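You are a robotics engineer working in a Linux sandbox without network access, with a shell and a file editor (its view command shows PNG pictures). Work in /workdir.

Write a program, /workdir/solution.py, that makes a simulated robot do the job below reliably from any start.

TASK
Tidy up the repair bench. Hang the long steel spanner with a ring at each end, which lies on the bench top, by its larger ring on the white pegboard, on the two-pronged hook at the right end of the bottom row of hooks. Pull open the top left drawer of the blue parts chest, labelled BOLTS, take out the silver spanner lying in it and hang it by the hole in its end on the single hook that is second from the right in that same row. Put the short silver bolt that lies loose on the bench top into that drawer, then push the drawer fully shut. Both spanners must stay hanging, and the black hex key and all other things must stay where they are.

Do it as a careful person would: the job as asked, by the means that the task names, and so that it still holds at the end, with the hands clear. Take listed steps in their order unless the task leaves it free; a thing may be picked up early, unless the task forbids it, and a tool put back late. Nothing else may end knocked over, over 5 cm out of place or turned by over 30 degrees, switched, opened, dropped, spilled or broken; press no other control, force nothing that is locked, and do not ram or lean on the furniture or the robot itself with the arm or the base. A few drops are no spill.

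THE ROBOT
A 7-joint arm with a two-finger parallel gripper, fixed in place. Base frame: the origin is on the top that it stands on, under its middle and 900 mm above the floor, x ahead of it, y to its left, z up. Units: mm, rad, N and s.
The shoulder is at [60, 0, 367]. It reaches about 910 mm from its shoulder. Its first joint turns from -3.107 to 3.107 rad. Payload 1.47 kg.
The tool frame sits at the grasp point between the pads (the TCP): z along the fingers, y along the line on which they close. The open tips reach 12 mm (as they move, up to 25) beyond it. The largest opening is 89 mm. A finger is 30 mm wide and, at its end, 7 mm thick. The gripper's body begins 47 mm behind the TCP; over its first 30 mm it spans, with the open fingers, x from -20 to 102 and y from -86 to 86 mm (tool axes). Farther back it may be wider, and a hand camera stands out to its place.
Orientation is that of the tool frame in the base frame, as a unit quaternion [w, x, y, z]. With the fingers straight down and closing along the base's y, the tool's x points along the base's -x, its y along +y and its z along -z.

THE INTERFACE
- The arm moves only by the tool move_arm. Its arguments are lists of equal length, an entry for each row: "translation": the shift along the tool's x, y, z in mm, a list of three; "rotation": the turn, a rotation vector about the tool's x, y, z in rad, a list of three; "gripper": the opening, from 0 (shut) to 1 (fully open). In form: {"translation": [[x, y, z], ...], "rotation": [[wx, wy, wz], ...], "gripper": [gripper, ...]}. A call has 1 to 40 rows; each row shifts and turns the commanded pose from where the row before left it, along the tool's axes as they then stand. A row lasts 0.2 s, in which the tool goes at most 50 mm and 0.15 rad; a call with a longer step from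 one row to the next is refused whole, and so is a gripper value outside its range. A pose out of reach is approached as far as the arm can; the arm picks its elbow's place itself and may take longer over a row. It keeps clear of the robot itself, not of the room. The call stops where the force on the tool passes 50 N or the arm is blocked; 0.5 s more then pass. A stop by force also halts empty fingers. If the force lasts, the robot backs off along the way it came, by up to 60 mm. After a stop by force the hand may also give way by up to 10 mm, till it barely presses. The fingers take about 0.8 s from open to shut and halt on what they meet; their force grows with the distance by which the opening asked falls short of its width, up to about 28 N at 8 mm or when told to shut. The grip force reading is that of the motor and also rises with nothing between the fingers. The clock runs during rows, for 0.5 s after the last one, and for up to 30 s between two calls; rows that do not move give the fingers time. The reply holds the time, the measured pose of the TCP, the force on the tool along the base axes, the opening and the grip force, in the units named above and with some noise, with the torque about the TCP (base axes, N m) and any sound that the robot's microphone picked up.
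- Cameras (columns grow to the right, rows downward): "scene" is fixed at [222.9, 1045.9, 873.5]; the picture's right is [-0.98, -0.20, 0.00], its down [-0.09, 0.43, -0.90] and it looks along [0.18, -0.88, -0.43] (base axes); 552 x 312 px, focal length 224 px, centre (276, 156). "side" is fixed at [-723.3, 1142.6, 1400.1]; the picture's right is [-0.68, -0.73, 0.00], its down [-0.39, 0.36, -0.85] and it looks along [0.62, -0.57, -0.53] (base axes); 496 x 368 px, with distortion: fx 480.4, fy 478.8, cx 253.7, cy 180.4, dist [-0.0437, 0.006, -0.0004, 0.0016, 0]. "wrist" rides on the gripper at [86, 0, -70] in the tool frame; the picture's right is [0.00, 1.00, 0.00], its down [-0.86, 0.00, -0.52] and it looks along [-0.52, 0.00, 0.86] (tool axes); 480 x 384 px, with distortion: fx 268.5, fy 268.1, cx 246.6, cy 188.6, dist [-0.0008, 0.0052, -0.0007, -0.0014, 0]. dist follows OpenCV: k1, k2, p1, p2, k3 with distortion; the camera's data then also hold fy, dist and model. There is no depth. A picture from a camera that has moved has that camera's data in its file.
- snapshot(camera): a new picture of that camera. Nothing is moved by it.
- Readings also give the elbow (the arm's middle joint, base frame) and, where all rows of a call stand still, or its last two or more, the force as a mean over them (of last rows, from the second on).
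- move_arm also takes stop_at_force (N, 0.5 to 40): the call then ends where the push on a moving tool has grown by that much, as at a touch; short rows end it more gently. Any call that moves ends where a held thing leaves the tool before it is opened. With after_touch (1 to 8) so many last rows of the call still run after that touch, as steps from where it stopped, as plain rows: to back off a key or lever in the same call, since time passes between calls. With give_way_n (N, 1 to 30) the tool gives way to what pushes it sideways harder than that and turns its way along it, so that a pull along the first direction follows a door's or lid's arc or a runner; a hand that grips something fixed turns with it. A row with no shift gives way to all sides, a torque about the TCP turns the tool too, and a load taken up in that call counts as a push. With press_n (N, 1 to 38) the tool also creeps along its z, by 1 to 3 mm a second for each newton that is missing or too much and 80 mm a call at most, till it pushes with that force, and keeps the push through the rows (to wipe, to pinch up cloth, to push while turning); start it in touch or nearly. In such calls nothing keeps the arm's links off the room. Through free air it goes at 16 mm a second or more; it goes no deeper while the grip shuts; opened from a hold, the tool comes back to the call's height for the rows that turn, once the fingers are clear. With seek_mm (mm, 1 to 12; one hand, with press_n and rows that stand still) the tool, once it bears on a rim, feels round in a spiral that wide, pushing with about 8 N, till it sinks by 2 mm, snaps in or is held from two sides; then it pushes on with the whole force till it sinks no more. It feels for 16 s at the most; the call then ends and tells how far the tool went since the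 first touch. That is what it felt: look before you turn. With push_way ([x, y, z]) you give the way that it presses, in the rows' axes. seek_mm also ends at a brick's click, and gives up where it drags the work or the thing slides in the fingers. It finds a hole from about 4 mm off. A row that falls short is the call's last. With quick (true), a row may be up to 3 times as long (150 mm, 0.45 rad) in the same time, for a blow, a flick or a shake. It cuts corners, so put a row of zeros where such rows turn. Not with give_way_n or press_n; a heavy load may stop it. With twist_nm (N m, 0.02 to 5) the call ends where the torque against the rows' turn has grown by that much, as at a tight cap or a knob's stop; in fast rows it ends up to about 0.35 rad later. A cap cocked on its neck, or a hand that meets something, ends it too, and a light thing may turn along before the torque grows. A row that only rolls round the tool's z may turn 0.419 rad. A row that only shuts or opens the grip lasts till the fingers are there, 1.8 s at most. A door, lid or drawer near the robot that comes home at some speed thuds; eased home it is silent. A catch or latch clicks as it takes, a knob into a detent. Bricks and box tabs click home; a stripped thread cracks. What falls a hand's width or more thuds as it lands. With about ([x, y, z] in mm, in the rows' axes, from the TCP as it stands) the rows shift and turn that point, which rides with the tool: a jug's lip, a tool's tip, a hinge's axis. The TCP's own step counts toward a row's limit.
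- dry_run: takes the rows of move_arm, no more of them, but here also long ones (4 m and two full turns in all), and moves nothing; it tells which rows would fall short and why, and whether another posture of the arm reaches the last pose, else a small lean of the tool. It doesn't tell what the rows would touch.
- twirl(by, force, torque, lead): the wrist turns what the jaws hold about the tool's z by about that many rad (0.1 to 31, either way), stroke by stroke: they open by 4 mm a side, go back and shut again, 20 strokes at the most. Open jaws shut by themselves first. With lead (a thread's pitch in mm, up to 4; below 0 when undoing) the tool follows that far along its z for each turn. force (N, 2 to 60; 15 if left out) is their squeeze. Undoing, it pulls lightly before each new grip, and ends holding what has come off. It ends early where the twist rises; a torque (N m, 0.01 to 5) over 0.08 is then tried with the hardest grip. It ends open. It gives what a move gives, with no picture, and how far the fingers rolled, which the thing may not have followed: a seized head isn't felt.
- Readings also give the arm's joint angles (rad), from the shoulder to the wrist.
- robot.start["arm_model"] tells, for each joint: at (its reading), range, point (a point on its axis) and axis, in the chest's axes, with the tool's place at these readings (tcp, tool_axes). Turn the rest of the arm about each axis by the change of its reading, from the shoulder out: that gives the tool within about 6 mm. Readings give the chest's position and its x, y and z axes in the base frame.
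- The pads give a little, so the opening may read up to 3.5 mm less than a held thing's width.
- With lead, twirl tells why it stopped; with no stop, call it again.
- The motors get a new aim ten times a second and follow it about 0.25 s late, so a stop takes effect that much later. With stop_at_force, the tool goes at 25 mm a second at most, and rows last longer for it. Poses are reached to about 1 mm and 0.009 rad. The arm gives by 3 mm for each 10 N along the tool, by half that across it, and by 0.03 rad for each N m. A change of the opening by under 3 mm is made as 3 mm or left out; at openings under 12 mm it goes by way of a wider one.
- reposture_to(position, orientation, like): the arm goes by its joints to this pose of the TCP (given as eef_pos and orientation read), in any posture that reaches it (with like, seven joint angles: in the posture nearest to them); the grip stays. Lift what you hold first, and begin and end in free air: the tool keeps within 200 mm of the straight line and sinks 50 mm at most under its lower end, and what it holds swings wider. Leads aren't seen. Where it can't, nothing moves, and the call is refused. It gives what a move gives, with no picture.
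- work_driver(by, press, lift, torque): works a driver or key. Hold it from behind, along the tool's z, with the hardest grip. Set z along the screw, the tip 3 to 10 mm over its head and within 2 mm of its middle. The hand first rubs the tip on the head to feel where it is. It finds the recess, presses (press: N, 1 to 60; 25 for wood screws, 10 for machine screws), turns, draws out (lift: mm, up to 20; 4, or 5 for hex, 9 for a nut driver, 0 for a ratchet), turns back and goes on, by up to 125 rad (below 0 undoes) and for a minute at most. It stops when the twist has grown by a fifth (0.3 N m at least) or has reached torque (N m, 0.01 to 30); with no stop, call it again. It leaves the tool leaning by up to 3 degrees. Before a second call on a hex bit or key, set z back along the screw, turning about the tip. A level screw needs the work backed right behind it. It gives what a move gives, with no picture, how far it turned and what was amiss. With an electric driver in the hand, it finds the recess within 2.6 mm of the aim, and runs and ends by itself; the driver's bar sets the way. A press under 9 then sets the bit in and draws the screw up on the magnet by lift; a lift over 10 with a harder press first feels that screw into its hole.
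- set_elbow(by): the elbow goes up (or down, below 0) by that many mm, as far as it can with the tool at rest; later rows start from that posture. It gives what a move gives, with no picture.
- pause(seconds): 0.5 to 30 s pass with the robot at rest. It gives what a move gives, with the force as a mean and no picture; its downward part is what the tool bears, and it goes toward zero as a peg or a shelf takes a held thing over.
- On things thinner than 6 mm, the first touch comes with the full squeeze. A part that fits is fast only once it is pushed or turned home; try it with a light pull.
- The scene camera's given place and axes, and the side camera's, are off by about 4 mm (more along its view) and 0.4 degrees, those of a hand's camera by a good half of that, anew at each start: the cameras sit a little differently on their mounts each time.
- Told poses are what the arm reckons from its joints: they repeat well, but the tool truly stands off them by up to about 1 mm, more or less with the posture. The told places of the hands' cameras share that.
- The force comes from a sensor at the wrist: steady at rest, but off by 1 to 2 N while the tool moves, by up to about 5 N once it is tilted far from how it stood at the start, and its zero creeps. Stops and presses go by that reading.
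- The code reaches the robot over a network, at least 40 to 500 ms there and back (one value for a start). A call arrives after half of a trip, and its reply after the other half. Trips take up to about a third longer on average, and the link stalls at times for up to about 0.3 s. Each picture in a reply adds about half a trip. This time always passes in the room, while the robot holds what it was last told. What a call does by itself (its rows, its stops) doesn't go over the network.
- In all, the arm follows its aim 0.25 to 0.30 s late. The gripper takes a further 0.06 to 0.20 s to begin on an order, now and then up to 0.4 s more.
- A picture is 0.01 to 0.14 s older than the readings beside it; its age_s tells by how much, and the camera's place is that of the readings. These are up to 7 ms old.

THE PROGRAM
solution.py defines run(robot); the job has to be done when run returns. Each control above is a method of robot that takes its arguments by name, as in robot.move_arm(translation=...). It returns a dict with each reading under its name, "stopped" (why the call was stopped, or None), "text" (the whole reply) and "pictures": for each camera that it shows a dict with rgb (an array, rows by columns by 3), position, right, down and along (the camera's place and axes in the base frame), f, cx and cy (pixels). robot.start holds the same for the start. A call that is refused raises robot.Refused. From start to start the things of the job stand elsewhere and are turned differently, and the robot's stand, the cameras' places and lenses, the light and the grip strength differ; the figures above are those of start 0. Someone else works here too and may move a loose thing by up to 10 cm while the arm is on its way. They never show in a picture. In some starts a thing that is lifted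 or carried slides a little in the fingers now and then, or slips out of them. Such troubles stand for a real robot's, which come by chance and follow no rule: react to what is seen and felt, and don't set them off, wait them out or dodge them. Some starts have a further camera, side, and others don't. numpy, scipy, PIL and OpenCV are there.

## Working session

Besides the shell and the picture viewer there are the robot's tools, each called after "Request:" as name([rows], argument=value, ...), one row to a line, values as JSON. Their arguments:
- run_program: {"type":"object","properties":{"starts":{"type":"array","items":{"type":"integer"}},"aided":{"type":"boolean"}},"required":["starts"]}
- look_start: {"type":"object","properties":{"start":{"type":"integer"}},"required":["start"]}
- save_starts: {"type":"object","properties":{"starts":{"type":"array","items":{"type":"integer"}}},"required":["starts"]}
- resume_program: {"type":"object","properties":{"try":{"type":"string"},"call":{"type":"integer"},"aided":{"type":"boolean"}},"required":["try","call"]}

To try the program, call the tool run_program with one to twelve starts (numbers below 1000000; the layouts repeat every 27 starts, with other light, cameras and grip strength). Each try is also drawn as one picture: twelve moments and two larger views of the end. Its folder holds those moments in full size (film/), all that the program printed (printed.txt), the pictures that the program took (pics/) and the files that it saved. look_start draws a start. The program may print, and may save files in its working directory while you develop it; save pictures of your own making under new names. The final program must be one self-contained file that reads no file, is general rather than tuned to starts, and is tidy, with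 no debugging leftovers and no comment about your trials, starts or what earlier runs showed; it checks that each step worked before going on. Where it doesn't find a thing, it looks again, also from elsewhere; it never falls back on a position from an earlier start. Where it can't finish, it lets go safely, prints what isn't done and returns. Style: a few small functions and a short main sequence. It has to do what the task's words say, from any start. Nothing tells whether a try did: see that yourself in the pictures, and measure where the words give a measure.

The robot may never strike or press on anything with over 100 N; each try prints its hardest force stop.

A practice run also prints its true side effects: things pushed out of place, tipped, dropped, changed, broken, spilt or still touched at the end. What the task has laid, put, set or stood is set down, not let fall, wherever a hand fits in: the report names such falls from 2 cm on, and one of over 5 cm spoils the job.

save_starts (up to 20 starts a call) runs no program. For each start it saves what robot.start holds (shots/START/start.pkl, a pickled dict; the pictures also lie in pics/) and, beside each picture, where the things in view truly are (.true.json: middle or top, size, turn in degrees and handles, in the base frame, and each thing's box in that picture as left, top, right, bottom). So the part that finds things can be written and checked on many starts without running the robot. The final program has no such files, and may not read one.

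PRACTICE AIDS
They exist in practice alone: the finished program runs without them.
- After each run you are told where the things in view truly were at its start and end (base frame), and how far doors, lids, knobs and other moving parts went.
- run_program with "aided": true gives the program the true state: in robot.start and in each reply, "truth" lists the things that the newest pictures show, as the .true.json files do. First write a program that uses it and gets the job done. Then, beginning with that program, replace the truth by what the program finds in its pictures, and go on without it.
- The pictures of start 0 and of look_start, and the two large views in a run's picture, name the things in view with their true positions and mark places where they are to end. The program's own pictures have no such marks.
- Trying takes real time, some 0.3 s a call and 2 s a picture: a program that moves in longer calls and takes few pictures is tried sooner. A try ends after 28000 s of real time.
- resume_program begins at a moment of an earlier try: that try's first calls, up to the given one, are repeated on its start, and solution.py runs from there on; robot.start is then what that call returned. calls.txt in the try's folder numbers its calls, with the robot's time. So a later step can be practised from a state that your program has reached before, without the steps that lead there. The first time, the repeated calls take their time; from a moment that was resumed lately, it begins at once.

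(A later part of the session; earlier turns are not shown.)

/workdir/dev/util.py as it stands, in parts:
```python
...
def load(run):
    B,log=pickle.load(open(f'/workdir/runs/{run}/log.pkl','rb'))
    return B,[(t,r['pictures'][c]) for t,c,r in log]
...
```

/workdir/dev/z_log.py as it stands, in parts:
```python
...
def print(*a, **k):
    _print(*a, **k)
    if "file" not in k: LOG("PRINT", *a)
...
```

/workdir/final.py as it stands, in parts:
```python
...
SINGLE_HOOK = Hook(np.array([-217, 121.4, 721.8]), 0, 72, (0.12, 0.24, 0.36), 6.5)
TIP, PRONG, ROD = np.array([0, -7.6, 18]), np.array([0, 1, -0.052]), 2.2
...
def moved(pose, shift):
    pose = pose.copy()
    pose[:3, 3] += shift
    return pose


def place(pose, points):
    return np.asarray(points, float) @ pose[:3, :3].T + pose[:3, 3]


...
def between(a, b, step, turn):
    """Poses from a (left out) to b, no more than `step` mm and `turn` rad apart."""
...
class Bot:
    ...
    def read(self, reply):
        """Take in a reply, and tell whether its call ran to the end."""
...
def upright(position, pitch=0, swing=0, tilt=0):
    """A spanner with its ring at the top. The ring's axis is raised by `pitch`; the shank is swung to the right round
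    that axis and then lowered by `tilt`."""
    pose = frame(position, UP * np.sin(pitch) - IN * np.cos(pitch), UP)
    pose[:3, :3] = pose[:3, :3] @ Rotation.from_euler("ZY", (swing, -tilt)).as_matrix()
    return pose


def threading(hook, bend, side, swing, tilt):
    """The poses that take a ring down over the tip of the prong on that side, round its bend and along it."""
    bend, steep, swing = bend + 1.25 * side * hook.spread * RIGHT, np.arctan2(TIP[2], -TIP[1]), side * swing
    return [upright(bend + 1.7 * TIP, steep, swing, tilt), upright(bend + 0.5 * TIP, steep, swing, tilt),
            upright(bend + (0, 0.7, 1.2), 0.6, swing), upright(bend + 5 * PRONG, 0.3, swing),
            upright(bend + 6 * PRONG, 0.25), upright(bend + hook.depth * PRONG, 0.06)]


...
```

```bash
cd /workdir && cat > dev/lg.py <<'E'
import sys,re
run,a,b=sys.argv[1],int(sys.argv[2]),int(sys.argv[3]); n=0; w=int(sys.argv[4]) if len(sys.argv)>4 else 150
for l in open(f'/workdir/runs/{run}/dbg.txt'):
    m=re.match(r'(\d+) \d+s',l)
    if m: n=int(m.group(1))
    if a<=n<=b and 'see_hold<' not in l and 'CAND' not in l and 'follow<' not in l and ('truth' not in l or len(sys.argv)>5):
        print(re.sub(r' +',' ',l.rstrip().replace('the force on the tool changed by as much as was asked','FORCE').replace('[ ','['))[:w])
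E
python dev/lg.py 016_start29 43 57; python dev/lg.py 016_start29 115 128;  echo; python dev/lg.py 016_start39 120 127; echo; python dev/lg.py 016_start42 40 48; python dev/lg.py 016_start42 134 137 260;  python dev/lg.py 016_start31 123 123 300
```

```text
43 124s grip<close_on 1 [ 13.9 -321. 26.2] F [0.4 0.3 -0.5] op 12.1 27.7
44 128s move<go 12 [ 13.8 -380.6 31.6] F [0.4 0.2 -1.5] op 12.1 27.1
45 129s move<touch 2 [ 16. -380.7 32.8] F [0.4 0.2 -1.7] op 12.1 27.9
46 132s move<touch 18 [ 15.1 -380.6 25.5] F [0.1 0.4 0.4] op 12.1 28.4 stopped in row 12: FORCE; t
 TOUCH let_down<lay_at_edge 0.1
47 134s grip<release 1 [ 15.1 -380.6 25.6] F [0.3 0.3 0. ] op 24.6 0.0
48 142s move<go 10 [ 14.6 -241.4 127.6] F [0.5 -0.1 -0.4] op 24.6 0.2
49 145s move<follow 6 [ 15. -243.2 117.9] F [-0.3 1.9 -0.8] op 24.6 0.1
50 148s move<go 8 [ 14.9 -383.3 55.9] F [-0.3 1.8 -0.8] op 24.6 0.1
 FIT#16 see_again<take_deeply score 0.40 at [ 15.5 -458.6 3. ] yaw -89.8 d [-2.4 0.5 0. ] [0. 0. 0.2]
52 150s move<take_deeply 3 [ 14.6 -396.5 37. ] F [-0.2 2.1 -0.7] op 24.6 0.1
53 152s move<take_deeply 13 [ 15.8 -401.3 29.6] F [-0.6 1.1 -0.7] op 24.6 0.0 stopped in row 6: FORCE; th
54 154s grip<close_on 1 [ 15.6 -401.1 29.9] F [-0.5 1.9 0. ] op 12.1 27.8
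55 157s move<go 10 [ 13.8 -243.2 116.8] F [-0.3 1.7 -1.9] op 12.1 27.5
115 316s move<touch 18 [97. -59.3 304.9] F [0.5 0.1 0.5] op 25.7 0.3 stopped in row 10: FORCE; t
 TOUCH straddle<pick_up -1.0
116 317s move<straddle 2 [97. -59.5 305.8] F [0.7 0. -0.2] op 25.7 0.0
117 318s grip<close_on 1 [97. -59.5 305.8] F [0.8 0.1 -0.3] op 15.2 27.9
118 327s move<go 37 [43.9 24.7 391. ] F [0.6 0.2 -1.2] op 15.2 28.2
119 328s move<touch 2 [45.6 24.5 390.8] F [0.7 0.3 -1.3] op 15.2 28.3
120 331s move<touch 17 [45.6 24.4 384.9] F [0.7 0.1 0.1] op 15.2 27.4 stopped in row 10: FORCE; t
 TOUCH let_down<lay_at_edge -1.0
121 332s grip<release 1 [45.6 24.4 384.9] F [0.8 0.1 -0.3] op 26.9 0.1
122 342s move<go 10 [-84.6 -75.6 486.6] F [0.8 0. -0.6] op 27.3 0.1
123 344s move<follow 6 [-120.9 -75.4 481.4] F [1.6 0. 0.1] op 27.3 0.0
124 347s move<go 8 [ 9.5 24.3 420.7] F [1.3 -0.2 0. ] op 27.3 0.0
 FIT#41 see_again<take_deeply score 0.83 at [-59.8 24.1 363. ] yaw -179.3 d [-1.2 0.9 0. ] [0. 0. 0.7]
126 350s move<take_deeply 3 [-4.2 24.5 401.4] F [1.4 -0.1 0. ] op 26.9 0.0
127 353s move<take_deeply 13 [-19.1 24.5 370. ] F [1.3 -0.3 -0.1] op 27.3 0.0
128 354s grip<close_on 1 [-19. 24.4 369.9] F [1.4 -0.3 0. ] op 12.5 27.8

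121 350s move<go 17 [-200. 68.6 737.4] F [-0.6 -0.2 -0.7] op 12.4 28.3
 HOLD ring in tool [34.9 0.1 24.6] pitch 26.3 true-believed (tool) [-2.7 0.4 1.3]
 FIT#48 see_hook<aim_at_hook score 0.59 at [-219.8 116.3 720. ] yaw 1.4 d [0.2 -0.2 0.2] [0. 0. 1.4]
123 356s move<thread 16 [-199.5 76.6 716.4] F [-0.5 -0.1 -0.7] op 12.4 27.5
124 357s move<touch 2 [-199.4 76.8 715.4] F [-0.6 -0.2 -0.6] op 12.4 28.2
125 360s move<touch 17 [-199.1 79.7 710.2] F [-0.5 -0.5 0.7] op 12.4 28.0 stopped in row 10: FORCE; t
 TOUCH lower_onto_hook<hang -0.5
126 365s move<thread 40 [-200.2 87.6 696.6] F [-0.6 -0.2 -0.8] op 12.4 27.9 stopped in row 17: FORCE; t
PRINT Trouble: the silver spanner caught on the hook
127 376s move<go 40 [-238.5 46.3 698.1] F [-0.6 -0.2 -0.9] op 12.4 28.0

41 100s move<go 14 [25.6 63.9 726.9] F [-0.4 2.8 -1.2] op 11.5 28.0
 HOLD ring in tool [35.7 0.5 22.2] pitch 24.5 true-believed (tool) [-0.1 -3.8 1.3]
 FIT#19 see_hook<aim_at_hook score 0.47 at [38.1 110.1 721.5] yaw -0.8 d [-0.1 0.7 -0.4] [0. 0. -0.8]
43 106s move<thread 21 [22.4 75.7 698.3] F [-0.4 2.8 -1.2] op 11.5 27.9
44 108s move<touch 2 [21.7 76.5 696.8] F [-0.5 2.8 -1.3] op 11.5 28.1
45 110s move<touch 17 [21.9 79.9 691.7] F [0. 3.3 0.9] op 11.5 27.9 stopped in row 10: FORCE; t
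 TOUCH lower_onto_hook<hang -0.4
46 111s move<thread 30 [22. 80.4 691.4] F [-0.3 3.1 -0.8] op 11.5 27.8 stopped in row 3: FORCE; th
PRINT Trouble: the ring spanner caught on the hook
47 120s move<go 30 [-17.4 38.3 713.8] F [-0.5 4.8 -1.3] op 11.5 27.4
135 330s grip<straddle 1 [-115.4 -246.9 155.2] F [-0. -0.2 0.1] op 29.2 0.0
136 333s move<go 8 [-129.8 -251.8 91.3] F [0. 0. 0.] op 29.2 0.1 stopped in row 6: the arm was blocked (arm near the robot's body); the comm
PRINT Trouble: the hand did not get where it should
137 337s move<go 4 [-117.3 -245.6 155.6] F [-0.1 -0.2 0. ] op 29.2 0.0
123 331s move<touch 3 [-105.4 -300.5 42.4] F [0.8 0.3 -0.5] op 19.2 0.0 out of reach, approached as far as the arm can: row 2 (row 2: the arm would meet the robot's body; short by 7.0 mm and 0.017 rad)
```

```bash
cd /workdir && cat > dev/t_hook.py <<'E'
import sys,glob,pickle,re; sys.path.insert(0,'/workdir')
from final import *
np.set_printoptions(precision=1,suppress=True,linewidth=200)
for run in sorted(sum((glob.glob('/workdir/runs/'+a) for a in sys.argv[1:]),[])):
    S=pickle.load(open(run+'/log.pkl','rb')); L=open(run+'/dbg.txt').read()
    fits=[np.array(m.split(),float) for m in re.findall(r'see_hook<\S+ score \S+ at \[([^\]]*)\]',L)][1::2]
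    views=[v for v in S['views'] if 'see_hold' in v[1]][2::3]; out=[]
    for f,v in zip(fits,views):
        name='bottom right pegboard hook' if f[0]>0 else 'bottom third pegboard hook'
        t=[t for t in v[5]['truth'] if t['name']==name]
        if t: out.append((f-place(np.linalg.inv(v[2]),t[0].get('top',t[0].get('centre')))))
    print(run[-11:],*out)
E
python dev/t_hook.py '015_*' '016_*'; python - <<'E'
import sys; sys.path.insert(0,'/workdir')
from final import *
np.set_printoptions(precision=1,suppress=True,linewidth=200)
rod=np.r_[np.linspace(TIP,0*TIP,40),np.linspace(0*TIP,30*PRONG,60)]
def clr(P,hole=6.8,h=4):
    p=place(np.linalg.inv(P),rod); r=np.hypot(p[:,0],p[:,1]); d=np.c_[hole-r,np.abs(p[:,2])-h]
    return (np.linalg.norm(np.maximum(d,0),axis=1)+np.minimum(d.max(1),0)).min()-2.2
poses=threading(SINGLE_HOOK,np.zeros(3),1,0,.24); poses[1]=moved(poses[1],-0.39*TIP)
print(np.array([clr(p) for a,b in zip(poses[1:],poses[2:]) for p in between(a,b,2,2/70*2)]))
for pitch in (1.05,.9,.75,.6,.45,.3,.15,.06):
    print(pitch,[ (lambda b:(round(b[0],1),b[1]))(max((clr(upright(np.array([0,y,z]),pitch)),round(float(z),1)) for z in np.arange(-4,10,.2))) for y in (-2,-1,0,1,2,3,4,5,6)])
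E
```

```text
/015_start0 [ -0.4 -27.9  -0.8] [ -0.1 -25.   -1.6]
015_start20 [  1.  -27.7  -1. ] [  1.4 -23.7  -1.2]
015_start21 [ -1.8 -27.5   1. ] [ -1.2 -25.6  -0.4] [ -1.4 -25.3  -0.4] [ -1.4 -25.4  -0.5] [  0.4 -26.5  -0.4]
/015_start9 [  0.6 -28.3  -1.2] [  0.8 -25.   -1.9]
016_start28
016_start29 [ -0.3 -28.4   0.1] [  1.  -25.4  -0.8]
016_start30 [  0.3 -28.3  -1. ] [  0.2 -24.6  -2.3]
016_start31 [  0.8 -28.7   0.3] [  1.5 -25.4  -0.9]
016_start32 [  1.3 -27.7  -1.4] [  1.1 -23.5  -2.1]
016_start38 [ -0.2 -28.2  -1.3] [  0.3 -25.7  -2.1]
016_start39 [  0.2 -28.4  -0.5] [  1.3 -25.1  -2. ] [  1.4 -25.1  -2.1]
016_start42 [  0.8 -27.9  -1.5] [  1.1 -27.1  -1.2] [  1.3 -24.9  -2.2]
[1.3 1.6 1.9 2.2 2.5 2.5 2.7 2.9 2.9 3.  3.1 3.4 3.7 3.9 3.6 3.3 3.1]
1.05 [(np.float64(3.7), 5.8), (np.float64(3.0), 5.0), (np.float64(2.4), 4.4), (np.float64(1.8), 3.8), (np.float64(1.3), 3.2), (np.float64(0.7), 2.6), (np.float64(0.1), 2.0), (np.float64(-0.4), 1.2), (np.float64(-1.0), 0.6)]
0.9 [(np.float64(3.3), 4.8), (np.float64(3.0), 3.8), (np.float64(2.5), 3.2), (np.float64(2.1), 2.8), (np.float64(1.6), 2.2), (np.float64(1.1), 1.8), (np.float64(0.7), 1.2), (np.float64(0.2), 0.8), (np.float64(-0.2), 0.2)]
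0.75 [(np.float64(2.4), 4.8), (np.float64(2.8), 3.4), (np.float64(2.8), 2.4), (np.float64(2.5), 2.0), (np.float64(2.1), 1.6), (np.float64(1.7), 1.2), (np.float64(1.3), 0.8), (np.float64(0.9), 0.2), (np.float64(0.6), -0.2)]
0.6 [(np.float64(1.5), 5.2), (np.float64(1.9), 3.8), (np.float64(2.4), 2.6), (np.float64(2.8), 1.4), (np.float64(2.6), 1.0), (np.float64(2.3), 0.6), (np.float64(2.0), 0.4), (np.float64(1.8), 0.0), (np.float64(1.5), -0.2)]
0.45 [(np.float64(0.5), 5.4), (np.float64(1.1), 4.4), (np.float64(1.5), 3.4), (np.float64(2.0), 2.2), (np.float64(2.6), 1.2), (np.float64(2.9), 0.4), (np.float64(2.7), 0.0), (np.float64(2.6), -0.2), (np.float64(2.4), -0.4)]
0.3 [(np.float64(-0.5), 5.8), (np.float64(0.1), 5.0), (np.float64(0.7), 4.0), (np.float64(1.2), 3.2), (np.float64(1.8), 2.2), (np.float64(2.4), 1.4), (np.float64(3.0), 0.4), (np.float64(3.4), -0.2), (np.float64(3.3), -0.4)]
0.15 [(np.float64(-1.4), 6.4), (np.float64(-0.8), 5.6), (np.float64(-0.2), 4.8), (np.float64(0.4), 4.0), (np.float64(1.0), 3.2), (np.float64(1.6), 2.4), (np.float64(2.3), 1.6), (np.float64(2.9), 1.0), (np.float64(3.6), 0.2)]
0.06 [(np.float64(-1.9), 6.6), (np.float64(-1.3), 6.0), (np.float64(-0.7), 5.2), (np.float64(-0.1), 4.6), (np.float64(0.6), 3.8), (np.float64(1.2), 3.2), (np.float64(1.8), 2.4), (np.float64(2.5), 1.8), (np.float64(3.1), 1.0)]
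```

```bash
cd /workdir && cat dev/ex4.py | head -40; sed -n 36,42p runs/016_start28/calls.txt | cut -c1-120; cat build.sh; cat dev/util.py | head -20
```

```text
def looks(p,d,tilt=20):
    out=[]; t=np.radians(tilt)
    for a in np.radians(np.arange(0,360,45)):
        h=np.array([np.cos(a),np.sin(a),0]); T=frame((0,0,0),-UP*np.cos(t)+h*np.sin(t),h)
        T[:3,3]=p-T[:3,:3]@(np.array([86,0,-70])+d*unit([-.38,0,.92])); out.append([T])
    return out
def run(robot):
    b=Bot(robot,bench_truth(robot.start)); Bi=np.linalg.inv(b.B)
    try:
        if b.aim[1,3]>-200: b.go(moved(b.aim,(-200-b.aim[1,3])*IN))
        b.travel(alts=looks(np.array([-150,-290,0.]),480)); r=b.snap('survey')
        t=[t for t in robot.start['truth']+r['truth'] if t['name']=='axle bolt'][-1]; p=place(Bi,t['centre'])
        b.travel(alts=looks(p,190,10)); b.snap('bolt')
        b.travel(alts=looks(np.array([-68,-342,0.]),240,15)); b.snap('ring')
        a=np.radians(40); z=np.array([0,np.sin(a),-np.cos(a)])
        K=frame([67,-165,298]-8*z,z,-IN)
        V=moved(K,-100*z)
        b.travel(V,K,moved(K,-120*IN),moved(V,-120*IN)); r=b.snap('knob')
        b.go(moved(K,-30*z),grip=.5)
        b.go(K,step=15,stop_at_force=8)
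        b.go(K,grip=0)
        b.go(moved(K,-110*IN),step=15); f=b.F
        b.go(moved(K,-135*IN),step=5,stop_at_force=10); o=b.pose[1,3]-K[1,3]
        b.go(b.aim,grip=.5); b.go(moved(b.aim,-70*z))
        b.boxes.append(DRAWER)
        V=frame([67,-150,440],-UP,-IN)
        b.go(moved(b.aim,90*UP),V,grip=1); r=b.snap('in')
        t=[t for t in r['truth'] if t['name']=='spanner'][0]
        print('F',f,'open',o,'spanner',place(Bi,t['centre']),t['yaw']-np.degrees(np.arctan2(b.B[1,0],b.B[0,0])))
    finally: b.save()
36 91.7 s reposture_to
37 95.7 s move_arm
38 97.3 s move_arm
39 97.4 s snapshot
40 106.2 s move_arm
41 106.3 s snapshot
42 114.8 s move_arm
cd /workdir/dev
cat p_head.py p_arm.py p_vis.py p_find.py p_things.py p_grasp.py p_bot.py p_task.py > ../final.py
if [ "$1" = final ]; then cp ../final.py ../solution.py; else cat ../final.py z_log.py > ../solution.py; fi
cd ..; python -c "import solution" && wc -l final.py
import numpy as np, cv2, pickle, sys
sys.path.insert(0,'/workdir')
from mont import mont
np.set_printoptions(precision=2,suppress=True,linewidth=160)
def load(run):
    B,log=pickle.load(open(f'/workdir/runs/{run}/log.pkl','rb'))
    return B,[(t,r['pictures'][c]) for t,c,r in log]
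def KD(p): return np.array([[p['f'],0,p['cx']],[0,p.get('fy',p['f']),p['cy']],[0,0,1.]]),np.array(p.get('dist',np.zeros(5)),float)
def camR(p):
    U,_,V=np.linalg.svd(np.array([p['right'],p['down'],p['along']])); return U@V
def proj(p,B,X):
    X=np.atleast_2d(X)@B[:3,:3].T+B[:3,3]; C=(X-p['position'])@camR(p).T
    K,D=KD(p); return cv2.projectPoints(C,np.zeros(3),np.zeros(3),K,D)[0][:,0]
def ray(p,B,uv):
    K,D=KD(p); n=cv2.undistortPoints(np.array([[uv]],float),K,D)[0,0]
    d=camR(p).T@np.r_[n,1]; return B[:3,:3].T@(p['position']-B[:3,3]),B[:3,:3].T@d/np.linalg.norm(d)
def tri(B,obs):
    A=np.zeros((3,3));b=np.zeros(3)
    for p,uv in obs:
        o,d=ray(p,B,uv); M=np.eye(3)-np.outer(d,d); A+=M;b+=M@o
```

```bash
cd /workdir && ls && wc -l dev/p_*.py final.py && cat dev/p_head.py dev/p_arm.py
```

```text
build.sh
dev
final.py
mont.py
pics
runs
shots
solution.py
start0
summ.py
v
   146 dev/p_arm.py
   138 dev/p_bot.py
    81 dev/p_find.py
   186 dev/p_grasp.py
   100 dev/p_head.py
   406 dev/p_task.py
   110 dev/p_things.py
    91 dev/p_vis.py
  1258 final.py
  2516 total
import collections
import contextlib
import functools
import itertools

import cv2
import numpy as np
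from scipy import ndimage
from scipy.spatial.transform import Rotation

# The furniture, in mm from the front left foot of the parts chest. Boxes are two opposite corners.
RIGHT, IN, UP = np.eye(3)
CHEST = (598, 180, 358)
BENCH = ((-730, -400), (625, 200))
BENCH_TOP = ((-730, -480, 0), (625, 200, 0))  # where things may lie, also standing out over the edge
CHEST_TOP = ((-85, -70, 358), (598, 195, 358))
ROOM = [((-765, -405, -100), (640, 210, 5)),        # bench
        ((-2, -30, 0), (600, 210, 362)),            # chest and its knobs
        ((-765, 70, 0), (-190, 210, 125)),          # cartons along the wall
        ((-765, 95, 500), (80, 210, 1000)),         # pegboard and what is on it
        ((-3000, 197, -900), (3000, 700, 3000)),    # back wall
        ((657, -3000, -900), (1100, 700, 3000))]    # side wall

# The BOLTS drawer: its knob when it is shut, and its shape when it is pulled out.
KNOB, KNOB_WIDTH, TRAVEL = np.array([104, -25, 298.0]), 17.6, 120
OPEN_DRAWER = ((8, -150, 270), (200, 0, 346))
DRAWER_FLOOR = ((12, -118, 278), (196, 37, 278))
DRAWER_MOUTH = np.array([104, -59, 278.0])
DRAWER_WALLS = [((0, -130, 270), (208, -118.5, 344.5)), ((0, 37, 270), (208, 60, 344.5)),
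                ((0, -130, 270), (12.5, 40, 344.5)), ((195.5, -130, 270), (208, 40, 344.5)),
                ((-2, -0.5, 353), (600, 180, 358)), ((-2, -0.5, 0), (6, 180, 358)), ((200, -0.5, 0), (600, 180, 358))]

# A hook: the middle between the bends of its prongs, how far they are to each side of it, and their length.
# A ring goes over the raised tip at one of the `tilts` to it, and is left `depth` mm behind the bend.
Hook = collections.namedtuple("Hook", "bend spread length tilts depth")
DOUBLE_HOOK = Hook(np.array([37, 111.3, 722.4]), 11, 82, (0.4, 0.58), 25)
SINGLE_HOOK = Hook(np.array([-217, 121.4, 721.8]), 0, 72, (0.12, 0.24, 0.36), 6.5)
TIP, PRONG, ROD = np.array([0, -7.6, 18]), np.array([0, 1, -0.052]), 2.2


class Failed(Exception):
    """A step did not work."""


# ---------------------------------------------------------------- geometry

def unit(v):
    v = np.asarray(v, float)
    return v / np.linalg.norm(v, axis=-1, keepdims=True)


def frame(position, z, x):
    """The pose at `position` with this z axis, and its x axis as near to `x` as it can be."""
    z = unit(z)
    x = unit(x - z * np.dot(x, z))
    pose = np.eye(4)
    pose[:3] = np.c_[x, np.cross(z, x), z, position]
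    return pose


def heading(yaw):
    return np.array([np.cos(yaw), np.sin(yaw), 0])


def yaw_of(pose):
    return np.arctan2(pose[1, 0], pose[0, 0])


def moved(pose, shift):
    pose = pose.copy()
    pose[:3, 3] += shift
    return pose


def place(pose, points):
    return np.asarray(points, float) @ pose[:3, :3].T + pose[:3, 3]


def apart(a, b):
    """How far two poses differ, in mm; a turn counts as it shows 100 mm from its axis."""
    return np.linalg.norm((a - b)[:3] * (100, 100, 100, 1), axis=0).max()


def between(a, b, step, turn):
    """Poses from a (left out) to b, no more than `step` mm and `turn` rad apart."""
    shift = b[:3, 3] - a[:3, 3]
    spin = Rotation.from_matrix(a[:3, :3].T @ b[:3, :3]).as_rotvec()
    count = int(max(np.linalg.norm(shift) / step, np.linalg.norm(spin) / turn)) + 1
    poses = [moved(a, shift * (k + 1) / count) for k in range(count)]
    for k, pose in enumerate(poses):
        pose[:3, :3] = a[:3, :3] @ Rotation.from_rotvec(spin * (k + 1) / count).as_matrix()
    return poses


def box_distance(points, boxes):
    """The signed distance of each point from the nearest box."""
    boxes = np.asarray(boxes)
    gap = np.maximum(boxes[:, 0] - points[..., None, :], points[..., None, :] - boxes[:, 1])
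    return (np.linalg.norm(np.maximum(gap, 0), axis=-1) + np.minimum(gap.max(-1), 0)).min(-1)


# ---------------------------------------------------------------- arm model and planning

STAND = [((-145, -140, 0), (145, 225, 102)), ((-150, 120, 0), (-80, 195, 890)), ((-110, 85, 785), (-5, 195, 895))]
HAND_BALLS = np.array([(0, 0, -250, 50), (0, 0, -190, 47), (0, 0, -135, 52), (0, 35, -85, 40), (0, -35, -85, 40),
                       (0, 50, -40, 30), (0, -50, -40, 30), (0, 35, 0, 25), (0, -35, 0, 25), (88, 0, -78, 28)], float)


def length(path):
    return np.linalg.norm(np.diff(path, axis=0), axis=1).sum()


class Arm:
    """Kinematics of the arm, for many postures at once, and its distance from what is around it."""

    def __init__(self, start):
        model, origin = start["arm_model"], np.array(start["chest position"])
        self.at, self.axes = np.array(model["at"]), unit(model["axis"])
        self.points = np.array(model["point"]) + origin
        self.low, self.high = np.array(model["range"]).T
        self.low[[3, 5]] = 0.65, 0.2  # the elbow and the wrist stay a little bent
        self.tool = frame(model["tcp"] + origin, model["tool_axes"][2], model["tool_axes"][0])
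        self.random = np.random.default_rng(0)

    def forward(self, q):
        """The tool poses, and the points and axes of the joints."""
        turn, shift = np.tile(np.eye(3), (len(q), 1, 1)), np.zeros((len(q), 3))
        points, axes = [], []
        for point, axis, angle in zip(self.points, self.axes, (q - self.at).T):
            points.append(turn @ point + shift)
            axes.append(turn @ axis)
            skew, angle = np.cross(np.eye(3), axis), angle[:, None, None]
            turn = turn @ (np.eye(3) + np.sin(angle) * skew + (1 - np.cos(angle)) * skew @ skew)
            shift = points[-1] - turn @ point
        tool = np.tile(np.eye(4), (len(q), 1, 1))
        tool[:, :3, :3], tool[:, :3, 3] = turn @ self.tool[:3, :3], turn @ self.tool[:3, 3] + shift
        return tool, np.stack(points, 1), np.stack(axes, 1)

    def inverse(self, pose, q, rounds):
        """Postures near q that reach the pose, and which of them do."""
        for _ in range(rounds):
            tool, points, axes = self.forward(q)
            spin = Rotation.from_matrix(pose[:3, :3] @ tool[:, :3, :3].transpose(0, 2, 1)).as_rotvec()
            error = np.c_[(pose[:3, 3] - tool[:, :3, 3]) / 300, spin]
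            jac = np.concatenate([np.cross(axes, tool[:, None, :3, 3] - points) / 300, axes], 2)
            step = (jac @ np.linalg.solve(jac.transpose(0, 2, 1) @ jac + 1e-3 * np.eye(6), error[..., None]))[..., 0]
            q = np.clip(q + step / np.maximum(1, np.abs(step).max(1, keepdims=True) / 0.4), self.low + 0.03, self.high - 0.03)
        return q, np.abs(error).max(1) < 0.003

    def balls(self, q, hand):
        """Centres and radii of balls that cover the column (4), upper arm (5), forearm (6) and hand."""
        tool, p, a = self.forward(q)
        p, a = p.transpose(1, 0, 2), a.transpose(1, 0, 2)
        links = [(p[0] - UP * depth, 58) for depth in (0, 80, 160, 230)]
        links += [(p[1] + 70 * a[1] + 35 * a[2], 72), (p[1] + 30 * a[1] + 130 * a[2], 60), (p[1] + 205 * a[2], 55),
                  (p[3] + 5 * a[3], 60), (p[3] - 75 * a[3], 62), (p[4] - 265 * a[4] - 65 * a[3], 62),
                  (p[4] - 230 * a[4], 58), (p[4] - 160 * a[4], 52), (p[4] - 80 * a[4] - 35 * a[5], 52),
                  (p[4] - 50 * a[5], 48), (p[4] + 15 * a[5], 52)]
        in_hand = hand[:, :3] @ tool[:, :3, :3].transpose(0, 2, 1) + tool[:, None, :3, 3]
        centres = np.concatenate([np.stack([centre for centre, _ in links], 1), in_hand], 1)
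        return centres, np.r_[[radius for _, radius in links], hand[:, 3]]

    def clearance(self, q, room, hand):
        """How far (mm) each posture keeps from the room, the stand and the arm itself, and a load from the bench's edge."""
        centres, radii = self.balls(q, hand)
        to_room, boxes = room
        gaps = [box_distance(place(to_room, centres[:, 7:]), boxes) - radii[7:],
                box_distance(centres[:, 5:], STAND) - radii[5:] + 15,
                place(to_room, centres[:, 15 + len(HAND_BALLS):])[..., 1] - BENCH[0][1]]
        for near, far in ((slice(0, 7), slice(12, None)), (slice(7, 11), slice(17, None))):
            distances = np.linalg.norm(centres[:, near, None] - centres[:, None, far], axis=-1)
            gaps.append((distances - radii[near, None] - radii[far]).min(1) + 15)
        return np.concatenate(gaps, 1).min(1)

    def elbow_height(self, q):
        """How far the elbow is over the tool, or over a good height. Under that, joint moves stray from what is asked."""
        tool, points, _ = self.forward(q)
        return points[:, 3, 2] - np.minimum(tool[:, 2, 3], 570)

    def safety(self, q, room, hand):
        """Two margins for each posture, both good from 35 on."""
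        return np.c_[self.clearance(q, room, hand), 35 + self.elbow_height(q)]

    def prospect(self, q, poses, room):
        """For each posture, the least clearance on its way through the poses; zero where it does not get through."""
        score, alive = np.full(len(q), 70.0), np.arange(len(q))
        for pose in [poses[0]] + [p for a, b in zip(poses, poses[1:]) for p in between(a, b, 25, 0.15)]:
            if len(q):
                q, good = self.inverse(pose, q, 4)
                spare = np.minimum(q - self.low, self.high - q).min(1)
                score[alive] = np.minimum.reduce([score[alive], self.clearance(q, room, HAND_BALLS[:3]), 200 * spare]) * good
                q, alive = q[score[alive] > 0], alive[score[alive] > 0]
        return score

    def postures(self, poses, now, room, hand):
        """The best postures, with their scores, for the first pose from which the arm can go on through the others."""
        seeds = self.random.uniform(self.low, self.high, (300, 7))
        seeds[:60] = now + self.random.normal(0, 0.5, (60, 7))
        seeds[0] = now
        q, good = self.inverse(poses[0], seeds, 50)
        safety = self.safety(q, room, hand).min(1) * good
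        q, safety = q[safety > 10], safety[safety > 10]
        score = np.minimum(safety, self.prospect(q, poses, room))
        merit = score - 8 * np.linalg.norm(q - now, axis=1)
        return [(merit[k], q[k]) for k in np.argsort(-merit) if score[k] > 10][:3]

    def route(self, start, goal, room, hand, margin):
        """Postures from start to goal between which the joints can move straight and keep the margin, or None."""
        ends = np.array([start, goal])
        at_ends = self.safety(ends, room, hand)

        def free(a, b):
            q = np.linspace(a, b, int(np.abs(b - a).max() / 0.05) + 2)
            from_ends = np.abs(q[:, None] - ends).max(2, keepdims=True)
            return (self.safety(q, room, hand) > np.minimum(margin, (at_ends - 3 + 25 * from_ends).min(1))).all()

        def shortened(path):
            rest, path = np.concatenate([np.linspace(a, b, 6)[1:] for a, b in zip(path, path[1:])]), path[:1]
            while len(rest):
                far = next((k for k in range(len(rest) - 1, 0, -1) if free(path[-1], rest[k])), 0)
                path, rest = path + [rest[far]], rest[far + 1:]
            return path

        if free(start, goal):
            return [start, goal]
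        trees, found = ([[start]], [[goal]]), []
        for attempt in range(400):
            tree, other = trees[attempt % 2], trees[1 - attempt % 2]
            aim = start + self.random.random() * (goal - start) + self.random.normal(0, 0.3 + attempt / 200, 7)
            aim = np.clip(aim, self.low + 0.15, self.high - 0.15)
            branch, link = (min(t, key=lambda path: np.linalg.norm(path[-1] - aim)) for t in (tree, other))
            if free(branch[-1], aim):
                tree.append(branch + [aim])
                if free(aim, link[-1]):
                    found.append((tree[-1] + link[::-1])[::1 - 2 * (attempt % 2)])
            if len(found) > 3:
                break
        return shortened(shortened(min(found, key=length)[::-1])[::-1]) if found else None

    def stages(self, a, b):
        """Postures from a (left out) to b, between which the tool goes nearly straight."""
        first, middle, last = self.forward(np.array([a, (a + b) / 2, b]))[0][:, :3, 3]
        bulge, sag = np.linalg.norm(middle - (first + last) / 2), min(first[2], last[2]) - middle[2]
        if np.abs(b - a).max() < 1 and bulge < 90 and sag < 25:
            return [b]
        return self.stages(a, (a + b) / 2) + self.stages((a + b) / 2, b)
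```

```bash
cd /workdir && cat dev/p_things.py dev/p_grasp.py
```

```text
# ---------------------------------------------------------------- loose things

def mirrored(*parts):
    """The closed loop that has these points on one side of the x axis."""
    side = np.concatenate(parts)
    return np.r_[side, side[::-1] * [1, -1, 1], side[:1]]


def in_drawer(pose):
    return DRAWER_MOUTH[2] < pose[2, 3] < CHEST[2]


class Thing:
    """A long flat thing that lies along -x from the middle of its ring (or head), `rest` mm above what bears it.

    Its `holds` tell where it can be taken: how far along it, the hand's turn (or half a turn more), its width and a merit.
    Its `rim`, if it has one, is a line that it covers only when it lies the right way round.
    """

    def __init__(self, name, rest, holds, loops, rim=None):
        self.name, self.rest, self.holds, self.loops, self.rim = name, rest, holds, loops, rim
        self.width = holds[0][2]
        self.pieces = np.concatenate([polyline(loop, 2.5) for loop in loops])
        self.middle = RIGHT * (loops[0][:, 0].min() + loops[0][:, 0].max()) / 2
        self.reach, self.hole = np.ptp(loops[0][:, 0]) / 2, max(loop[0, 0] for loop in loops[1:] or loops)

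    def under(self, pose, along):
        """The point of the ground under the thing, so far along it."""
        return place(pose, (-along, 0, -self.rest))

    def lying(self, point, yaw):
        """Its pose with its middle over that point of the ground."""
        return frame(point + self.rest * UP - self.middle[0] * heading(yaw), UP, heading(yaw))

    def outline(self, view, pose):
        """The pieces of the outline that the chest's top does not hide."""
        points = place(pose, self.pieces[:, 0])
        depth = (points + (view.eye - points) * (CHEST[2] - points[:, 2:]) / (view.eye[2] - points[:, 2:]))[:, 1]
        return self.pieces[depth < -2] if in_drawer(pose) and (depth < -2).mean() > 0.3 else self.pieces

    def template(self, yaw, cell):
        """What the edges' directions and the share of bare metal are around the thing's middle."""
        half, turn = int(self.reach / cell) + 6, Rotation.from_rotvec(yaw * UP).as_matrix()[:2] / cell
        image = np.zeros((2 * half + 1, 2 * half + 1, 3), np.float32)
        ends = (self.pieces - self.middle) @ turn.T + half
        column, row = np.int32(np.round(ends.mean(1))).T
        np.add.at(image[..., :2], (row, column), doubled(ends[:, 1] - ends[:, 0]) / len(ends))
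        loops = [np.int32(16 * ((loop - self.middle) @ turn.T + half)) for loop in self.loops]
        inside = cv2.fillPoly(np.zeros(image.shape[:2], np.uint8), loops, 1, shift=4)
        around = cv2.dilate(inside, np.ones((7, 7), np.uint8)) - inside
        image[..., 2] = inside / inside.sum() - around / around.sum()
        return image


RING_SPANNER = Thing("ring spanner", 3, [(80 + shift, 0, 12, -abs(shift) / 8) for shift in range(-42, 43, 14)], [
    mirrored(circle(0, 18, 0, 0, 160), [(-17, 5.8, 2), (-144, 5.8, 2)], circle(-160, 17, 0, 22, 180)),
    circle(0, 12, 0), circle(-160, 11, 0)], rim=mirrored(circle(0, 17.5, 0, 40, 140)))
SILVER_SPANNER = Thing("silver spanner", 5, [(76 + shift, 0, 13, -abs(shift) / 8) for shift in range(-36, 37, 6)], [
    mirrored(circle(0, 10.6, 4, 0, 135), [(-10, 7.3, 2), (-20, 6.3, 2), (-40, 5.8, 2), (-70, 6.2, 2), (-100, 6.8, 2),
                                          (-120, 7.5, 2), (-133, 9, 2)], circle(-149, 14.8, 2, 42, 140)),
    circle(0, 7, 4)])
BOLT = Thing("bolt", 9, [(23, 0, 9, 0), (15, np.pi / 2, 37, -10)], [
    mirrored([(3.2, 8.4, 3), (-3.2, 8.4, 3), (-3.2, 4.1, 0), (-33.5, 4.1, -4)])], rim=mirrored(circle(0, 6.5, 3, 70, 110)))


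def clutter(view, thing, pose):
    """A function that tells for which share of some points the view shows neither bare wood nor the thing."""
    outline = [np.int32(view.project(place(pose, thing.loops[0])))]
    wood = cv2.polylines(cv2.fillPoly(1 - bare(view), outline, 1), outline, True, 1, 5)
    return lambda ground, xs, ys: 1 - view.sample(wood, place(ground, np.dstack(np.meshgrid(xs, ys, [0])))).mean()


def candidates(view, thing, surface, count):
    """The poses on a level surface (two opposite corners) that look most like the thing, with their scores."""
    cell, (low, high) = 2.0, np.array(surface, float)
    xs, ys = (np.arange(low[k] - 10, high[k] + 10, cell) for k in (0, 1))
    level = low[2] + thing.rest
    rgb = flat_map(view, view.rgb, level, xs, ys)
    seen = cv2.erode(flat_map(view, np.ones_like(view.rgb[..., 0]), level, xs, ys), np.ones((5, 5), np.uint8))
    metal = flat_map(view, bare(view), level, xs, ys)
    image = np.dstack([edge_field(rgb, 0.8) * seen[..., None], np.where(seen > 0.9, metal, 0.5)])
    best, yaws = np.full(seen.shape, -1.0), np.zeros(seen.shape)
    for yaw in np.linspace(0, 2 * np.pi, int(1.5 * thing.reach), endpoint=False):
        template = thing.template(yaw, cell)
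        score = sum(cv2.filter2D(image[..., k], -1, template[..., k], borderType=cv2.BORDER_REPLICATE) for k in range(3))
        margin = thing.reach * np.abs([np.cos(yaw), np.sin(yaw)]) - 4
        score[:, (xs < low[0] + margin[0]) | (xs > high[0] - margin[0])] = -1
        score[(ys < low[1] + margin[1]) | (ys > high[1] - margin[1])] = -1
        yaws[score > best], best = yaw, np.maximum(best, score)
    rows, columns = np.nonzero(best == ndimage.maximum_filter(best, 15))
    found = []
    for k in np.argsort(-best[rows, columns])[:count]:
        row, column = rows[k], columns[k]
        found.append((thing.lying(np.array([xs[column], ys[row], low[2]]), yaws[row, column]), best[row, column]))
    return found


def fit_thing(view, thing, pose, near):
    """The pose, within about `near` mm of the given one, where the thing fits the picture best, and its score."""
    return refine([view], thing.outline, pose, (near, near, 0, 0, 0, min(0.3, 1.5 * near / thing.reach)), 600)


def either_way(view, thing, pose, near):
    """The fits of the thing both ways round, the likelier first."""
    fits = [fit_thing(view, thing, start, near) for start in (pose, pose @ frame(2 * thing.middle, UP, -RIGHT))]
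    if thing.rim is None:
        return sorted(fits, key=lambda fit: -fit[1])
    colour = np.abs(warmth(view))
    return sorted(fits, key=lambda fit: view.sample(colour, place(fit[0], [thing.rim])).mean() - 0.2 * fit[1])


# ---------------------------------------------------------------- grasps

# A way to straddle a thing, close on its `width` and go `onward`. A stroke closes only that far, while it goes on.
Grip = collections.namedtuple("Grip", "merit tool opening width onward stroke", defaults=(None, (), False))

# A spanner that lies flat can only be nipped with the finger tips. To be held firmly, it is laid with its ring so far
# out over an edge, and taken again so far from its ring.
OVERHANG, DEEP_HOLD = 61, 38

# A point on an edge, the way out over it, the height at which a spanner is brought there, and the hand's way to free air.
Edge = collections.namedtuple("Edge", "point outward height away")
CHEST_EDGE = Edge((0, 25, CHEST[2]), -RIGHT, 10, (-130, -100, 60))
BENCH_EDGES = [Edge((x, BENCH[0][1], 0), -IN, height, (0, 140, 60)) for x in range(-210, 211, 15) for height in (35, 140)]


def tip_depth(opening):
    """How far the finger tips reach beyond the TCP: they swing out as they close."""
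    return np.sqrt(55 ** 2 - (opening / 2 - 9) ** 2) - 30


@functools.cache
def hand_points(opening):
    """Points along the outer edges of the fingers, their links, the gripper's body and the camera."""
    y, tip, swing = opening / 2, tip_depth(opening), np.arcsin((opening / 2 - 9) / 55) + 0.463
    knuckle = 35 + 55.5 * np.sin(swing), 55.5 * np.cos(swing) - 91
    lines = [[(15, y, tip), (15, y + 7, tip), (15, y + 7, tip - 36), (15, y, tip - 60)],
             [(7, y + 14, tip - 10), (7, y + 16, tip - 41), (7, y + 34, tip - 59), (7, *knuckle), (7, 50, knuckle[1] - 24)]]
    lines += [np.multiply(line, (-1, 1, 1)) for line in lines]
    lines += [[(-20, 0, -47), (-20, 43, -47), (-14, 50, -50), (20, 50, -50), (27, 43, -47), (27, 0, -47)],
              [(-20, 45, -47), (-27, 45, -110)], [(27, 45, -47), (32, 45, -110)], [(-30, 20, -83), (-56, 20, -83), (-56, 20, -120)],
              [(40, 6, -120), (74, 14, -78), (97, 14, -63), (110, 14, -84)]]
    side = np.concatenate([polyline(line, 6)[:, 0] for line in lines] + [[line[-1] for line in lines]])
    return np.r_[side, side * [1, -1, 1]]


def pinch(point, yaw, lean, opening):
    """The tool pose that has the finger tips just over the ground on both sides of a point on it.

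    The tool's x points to `yaw`, and the hand leans by `lean` toward its camera.
    """
    way, slope = heading(yaw), np.tan(abs(lean))
    tool = frame(point + UP, -UP * np.cos(lean) - way * np.sin(lean), way)
    corner = np.copysign(15, lean), 0, tip_depth(opening)
    ahead = np.copysign(min(30, 5 / (slope + 1e-9)) - 5 * slope, lean) / 2
    return moved(tool, way * ahead - tool[:3, :3] @ corner)


def backed(tool, distance):
    return moved(tool, -distance * tool[:3, 2])


def gaps(poses, points, boxes):
    """For each pose, how far the points that ride with it keep from the boxes."""
    poses = np.float32(poses)
    return box_distance(np.float32(points) @ poses[:, :3, :3].transpose(0, 2, 1) + poses[:, None, :3, 3], np.float32(boxes)).min(1)


def path_gap(poses, points, boxes):
    return gaps([p for a, b in zip(poses, poses[1:]) for p in between(a, b, 7, 0.07)], points, boxes).min()


def roomy(grips, boxes, least, count):
    """The best of the grips that leave the hand room to come in along its axis."""
    kept = []
    for grip in sorted(grips, key=lambda grip: -grip.merit):
        if len(kept) >= count and grip.merit + 10 < kept[count - 1].merit:
            break
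        if gaps([grip.tool], hand_points(grip.opening), boxes)[0] > least:
            gap = path_gap([backed(grip.tool, 100), grip.tool], hand_points(grip.opening), boxes)
            if gap > least:
                kept = sorted(kept + [grip._replace(merit=grip.merit + min(gap, 10))], key=lambda grip: -grip.merit)
    return kept[:count]


def pinches(thing, pose, spares, leans):
    return [Grip(merit + 0.2 * spare - 20 * abs(lean),
                 pinch(thing.under(pose, along), yaw_of(pose) + turn + flip, lean, width + spare), width + spare, width)
            for (along, turn, width, merit), flip, spare, lean in itertools.product(thing.holds, (0, np.pi), spares, np.radians(leans))]


def open_grips(thing, pose, cluttered, origin, boxes):
    """Grips on a thing that lies in the open, clear of the furniture, the robot's stand and what lies beside it."""
    grips = []
    for grip in pinches(thing, pose, (20, 10), range(-36, 37, 12)):
        ground = place(grip.tool, (0, 0, tip_depth(grip.opening))) * (1, 1, 0) + thing.under(pose, 0) * UP
        beside = cluttered(frame(ground, UP, grip.tool[:3, 0]), np.arange(-18, 19, 2),
                           np.outer((1, -1), np.arange(-6, 12) + grip.opening / 2))
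        if path_gap([origin @ backed(grip.tool, 100), origin @ grip.tool], hand_points(grip.opening), STAND) > 2:
            grips.append(grip._replace(merit=grip.merit - 200 * beside))
    return roomy(grips, boxes, 3, 60)


def twists(thing, pose):
    """Strokes that straddle a spanner slantwise and close part way, which turns it onto the drawer's diagonal."""
    yaw, options = yaw_of(pose), []
    for opening, lean in itertools.product((40, 52, 64, 76, 88), np.radians(range(-40, 41, 4))):
        slope, angles = np.tan(abs(lean)) + 1e-9, np.radians(np.arange(75))
        skew = angles[opening * np.cos(angles) - min(30, 8 / slope + 8 * slope) * np.sin(angles) > thing.width + 9].max()
        for turn, flip, offset in itertools.product((skew, -skew), (0, np.pi), (14, 20, 26)):
            ring, way = heading(yaw + turn), yaw + turn + flip
            spare = np.arcsin(abs(ring[1])) - 0.82
            narrow = round((thing.width + 30 * np.sin(spare)) / np.cos(spare) + 3.5)
            offset = -offset * np.sign(ring[1])
            if spare > 0 and narrow < opening:
                first = pinch(thing.under(pose, -thing.middle[0] - offset), way, lean, opening)
                last = pinch(DRAWER_MOUTH + (offset * ring[0], 4, 0), way, 0, narrow)
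                merit = -6 * abs(lean) - 0.2 * abs(abs(offset) - 20)
                options.append(Grip(merit - 30, first, opening, narrow, [last], True))
    return options


def rakes(thing, pose):
    """Strokes that reach behind a spanner deep in the drawer and draw it forward."""
    middle = thing.under(pose, -thing.middle[0])

    def behind(depth, lean):
        tool = pinch(middle, np.pi / 2, lean, 24)
        return moved(tool, IN * (depth + 11 + 25 * abs(pose[1, 0]) - place(tool, (-15, 0, tip_depth(24)))[1]))

    leans = np.radians(range(-44, -15, 4)) if middle[1] > DRAWER_MOUTH[1] + 10 else []
    return [Grip(6 * lean - 50, behind(middle[1], lean), 24, 24, [behind(DRAWER_MOUTH[1], -0.3)], True) for lean in leans]


def drawer_grips(thing, pose):
    """Grips on a spanner in the drawer and, for want of those, strokes that move it to a better place."""
    strokes = twists(thing, pose) + rakes(thing, pose)
    return (roomy(pinches(thing, pose, [13], range(-24, 25, 4)), DRAWER_WALLS, 4.5, 16)
            + (roomy(strokes, DRAWER_WALLS, 4.5, 6) or roomy(strokes, DRAWER_WALLS, 2, 6)))


def sweep(first, stroke):
    """The poses of a stroke, which keep the finger tips level while the fingers close."""
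    poses = between(first, *stroke.onward, apart(first, *stroke.onward) / 24, 0.03)
    tips = [place(pose, hand_points(round(opening)))[:, 2].min()
            for pose, opening in zip([first] + poses, np.linspace(stroke.opening, stroke.width, len(poses) + 1))]
    return [moved(pose, UP * (tips[0] + 0.5 - tip)) for pose, tip in zip(poses, tips[1:])]


def way_out_of_drawer(thing, held, tool):
    """Tool poses that lift the held thing and turn it across the drawer, under the opening."""
    yaw = yaw_of(tool @ held)
    across = np.pi * np.round(yaw / np.pi)
    body, paths = place(held, thing.loops[0]), []
    for slant, lift, share in itertools.product((0.2, 0.35), (8, 20, 32), (0, 0.15, 0.35)):
        way = heading(across + np.clip(yaw - across, -slant, slant))
        last = frame(DRAWER_MOUTH + 50 * UP - thing.middle[0] * way, UP, way) @ np.linalg.inv(held)
        paths.append([tool, moved(tool, lift * UP + share * (last - tool)[:3, 3] * [1, 1, 0]), last, moved(last, 45 * UP)])
    return max(paths, key=lambda path: min(path_gap(path, hand_points(thing.width), DRAWER_WALLS) - 3,
                                           path_gap(path, body, DRAWER_WALLS)))[:-1]


def hovering(thing, pose, edge):
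    """Poses that take a spanner low over a top till it is just over the edge. It is turned where it cannot fall off."""
    last = frame(edge.point + OVERHANG * edge.outward + (thing.rest + 7) * UP, UP, edge.outward)
    inside = moved(last, -85 * edge.outward)
    turned = moved(inside, (edge.height - 7) * UP)
    lifted = moved(pose, UP * (turned - pose)[2, 3])
    return [lifted, moved(lifted, place(turned, thing.middle) - place(lifted, thing.middle)), turned, inside, last]


def free_edge(thing, pose, cluttered, origin):
    """The edge to which a spanner is best brought."""
    def cost(edge):
        path, body = hovering(thing, pose, edge), thing.loops[0]
        gap = min(path_gap(path, body, ROOM[1:3]), path_gap(origin @ path, body, STAND))
        beside = cluttered(moved(np.eye(4), edge.point), np.arange(-36, 37, 3), np.arange(15, 220, 3))
        return abs(edge.point[0] - place(pose, thing.middle)[0]) + edge.height + 4000 * beside + 20 * max(0, 25 - gap)

    return CHEST_EDGE if pose[2, 3] > DRAWER_MOUTH[2] else min(BENCH_EDGES, key=cost)


def way_to_edge(thing, held, tool, edge):
    """The tool poses that take the held spanner to the edge, and then two that take the hand to free air."""
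    path = way_out_of_drawer(thing, held, tool) if in_drawer(tool @ held) else [tool]
    path = path[1:] + list(hovering(thing, path[-1] @ held, edge) @ np.linalg.inv(held))
    return path + [backed(path[-1], 35), moved(backed(path[-1], 35), edge.away)]


def deep_grip(pose, edge, lean):
    """Tool poses that bring the middle of the pads from free air to the end of a spanner that stands out over the edge."""
    way = pose[:3, 0]
    tool = backed(frame(place(pose, (-DEEP_HOLD, 0, 0)), -UP * np.cos(lean) - way * np.sin(lean), way), 7)
    above = moved(backed(tool, 35), 20 * UP - 15 * edge.outward)
    return [moved(above, edge.away), above, backed(tool, 35), tool]
```

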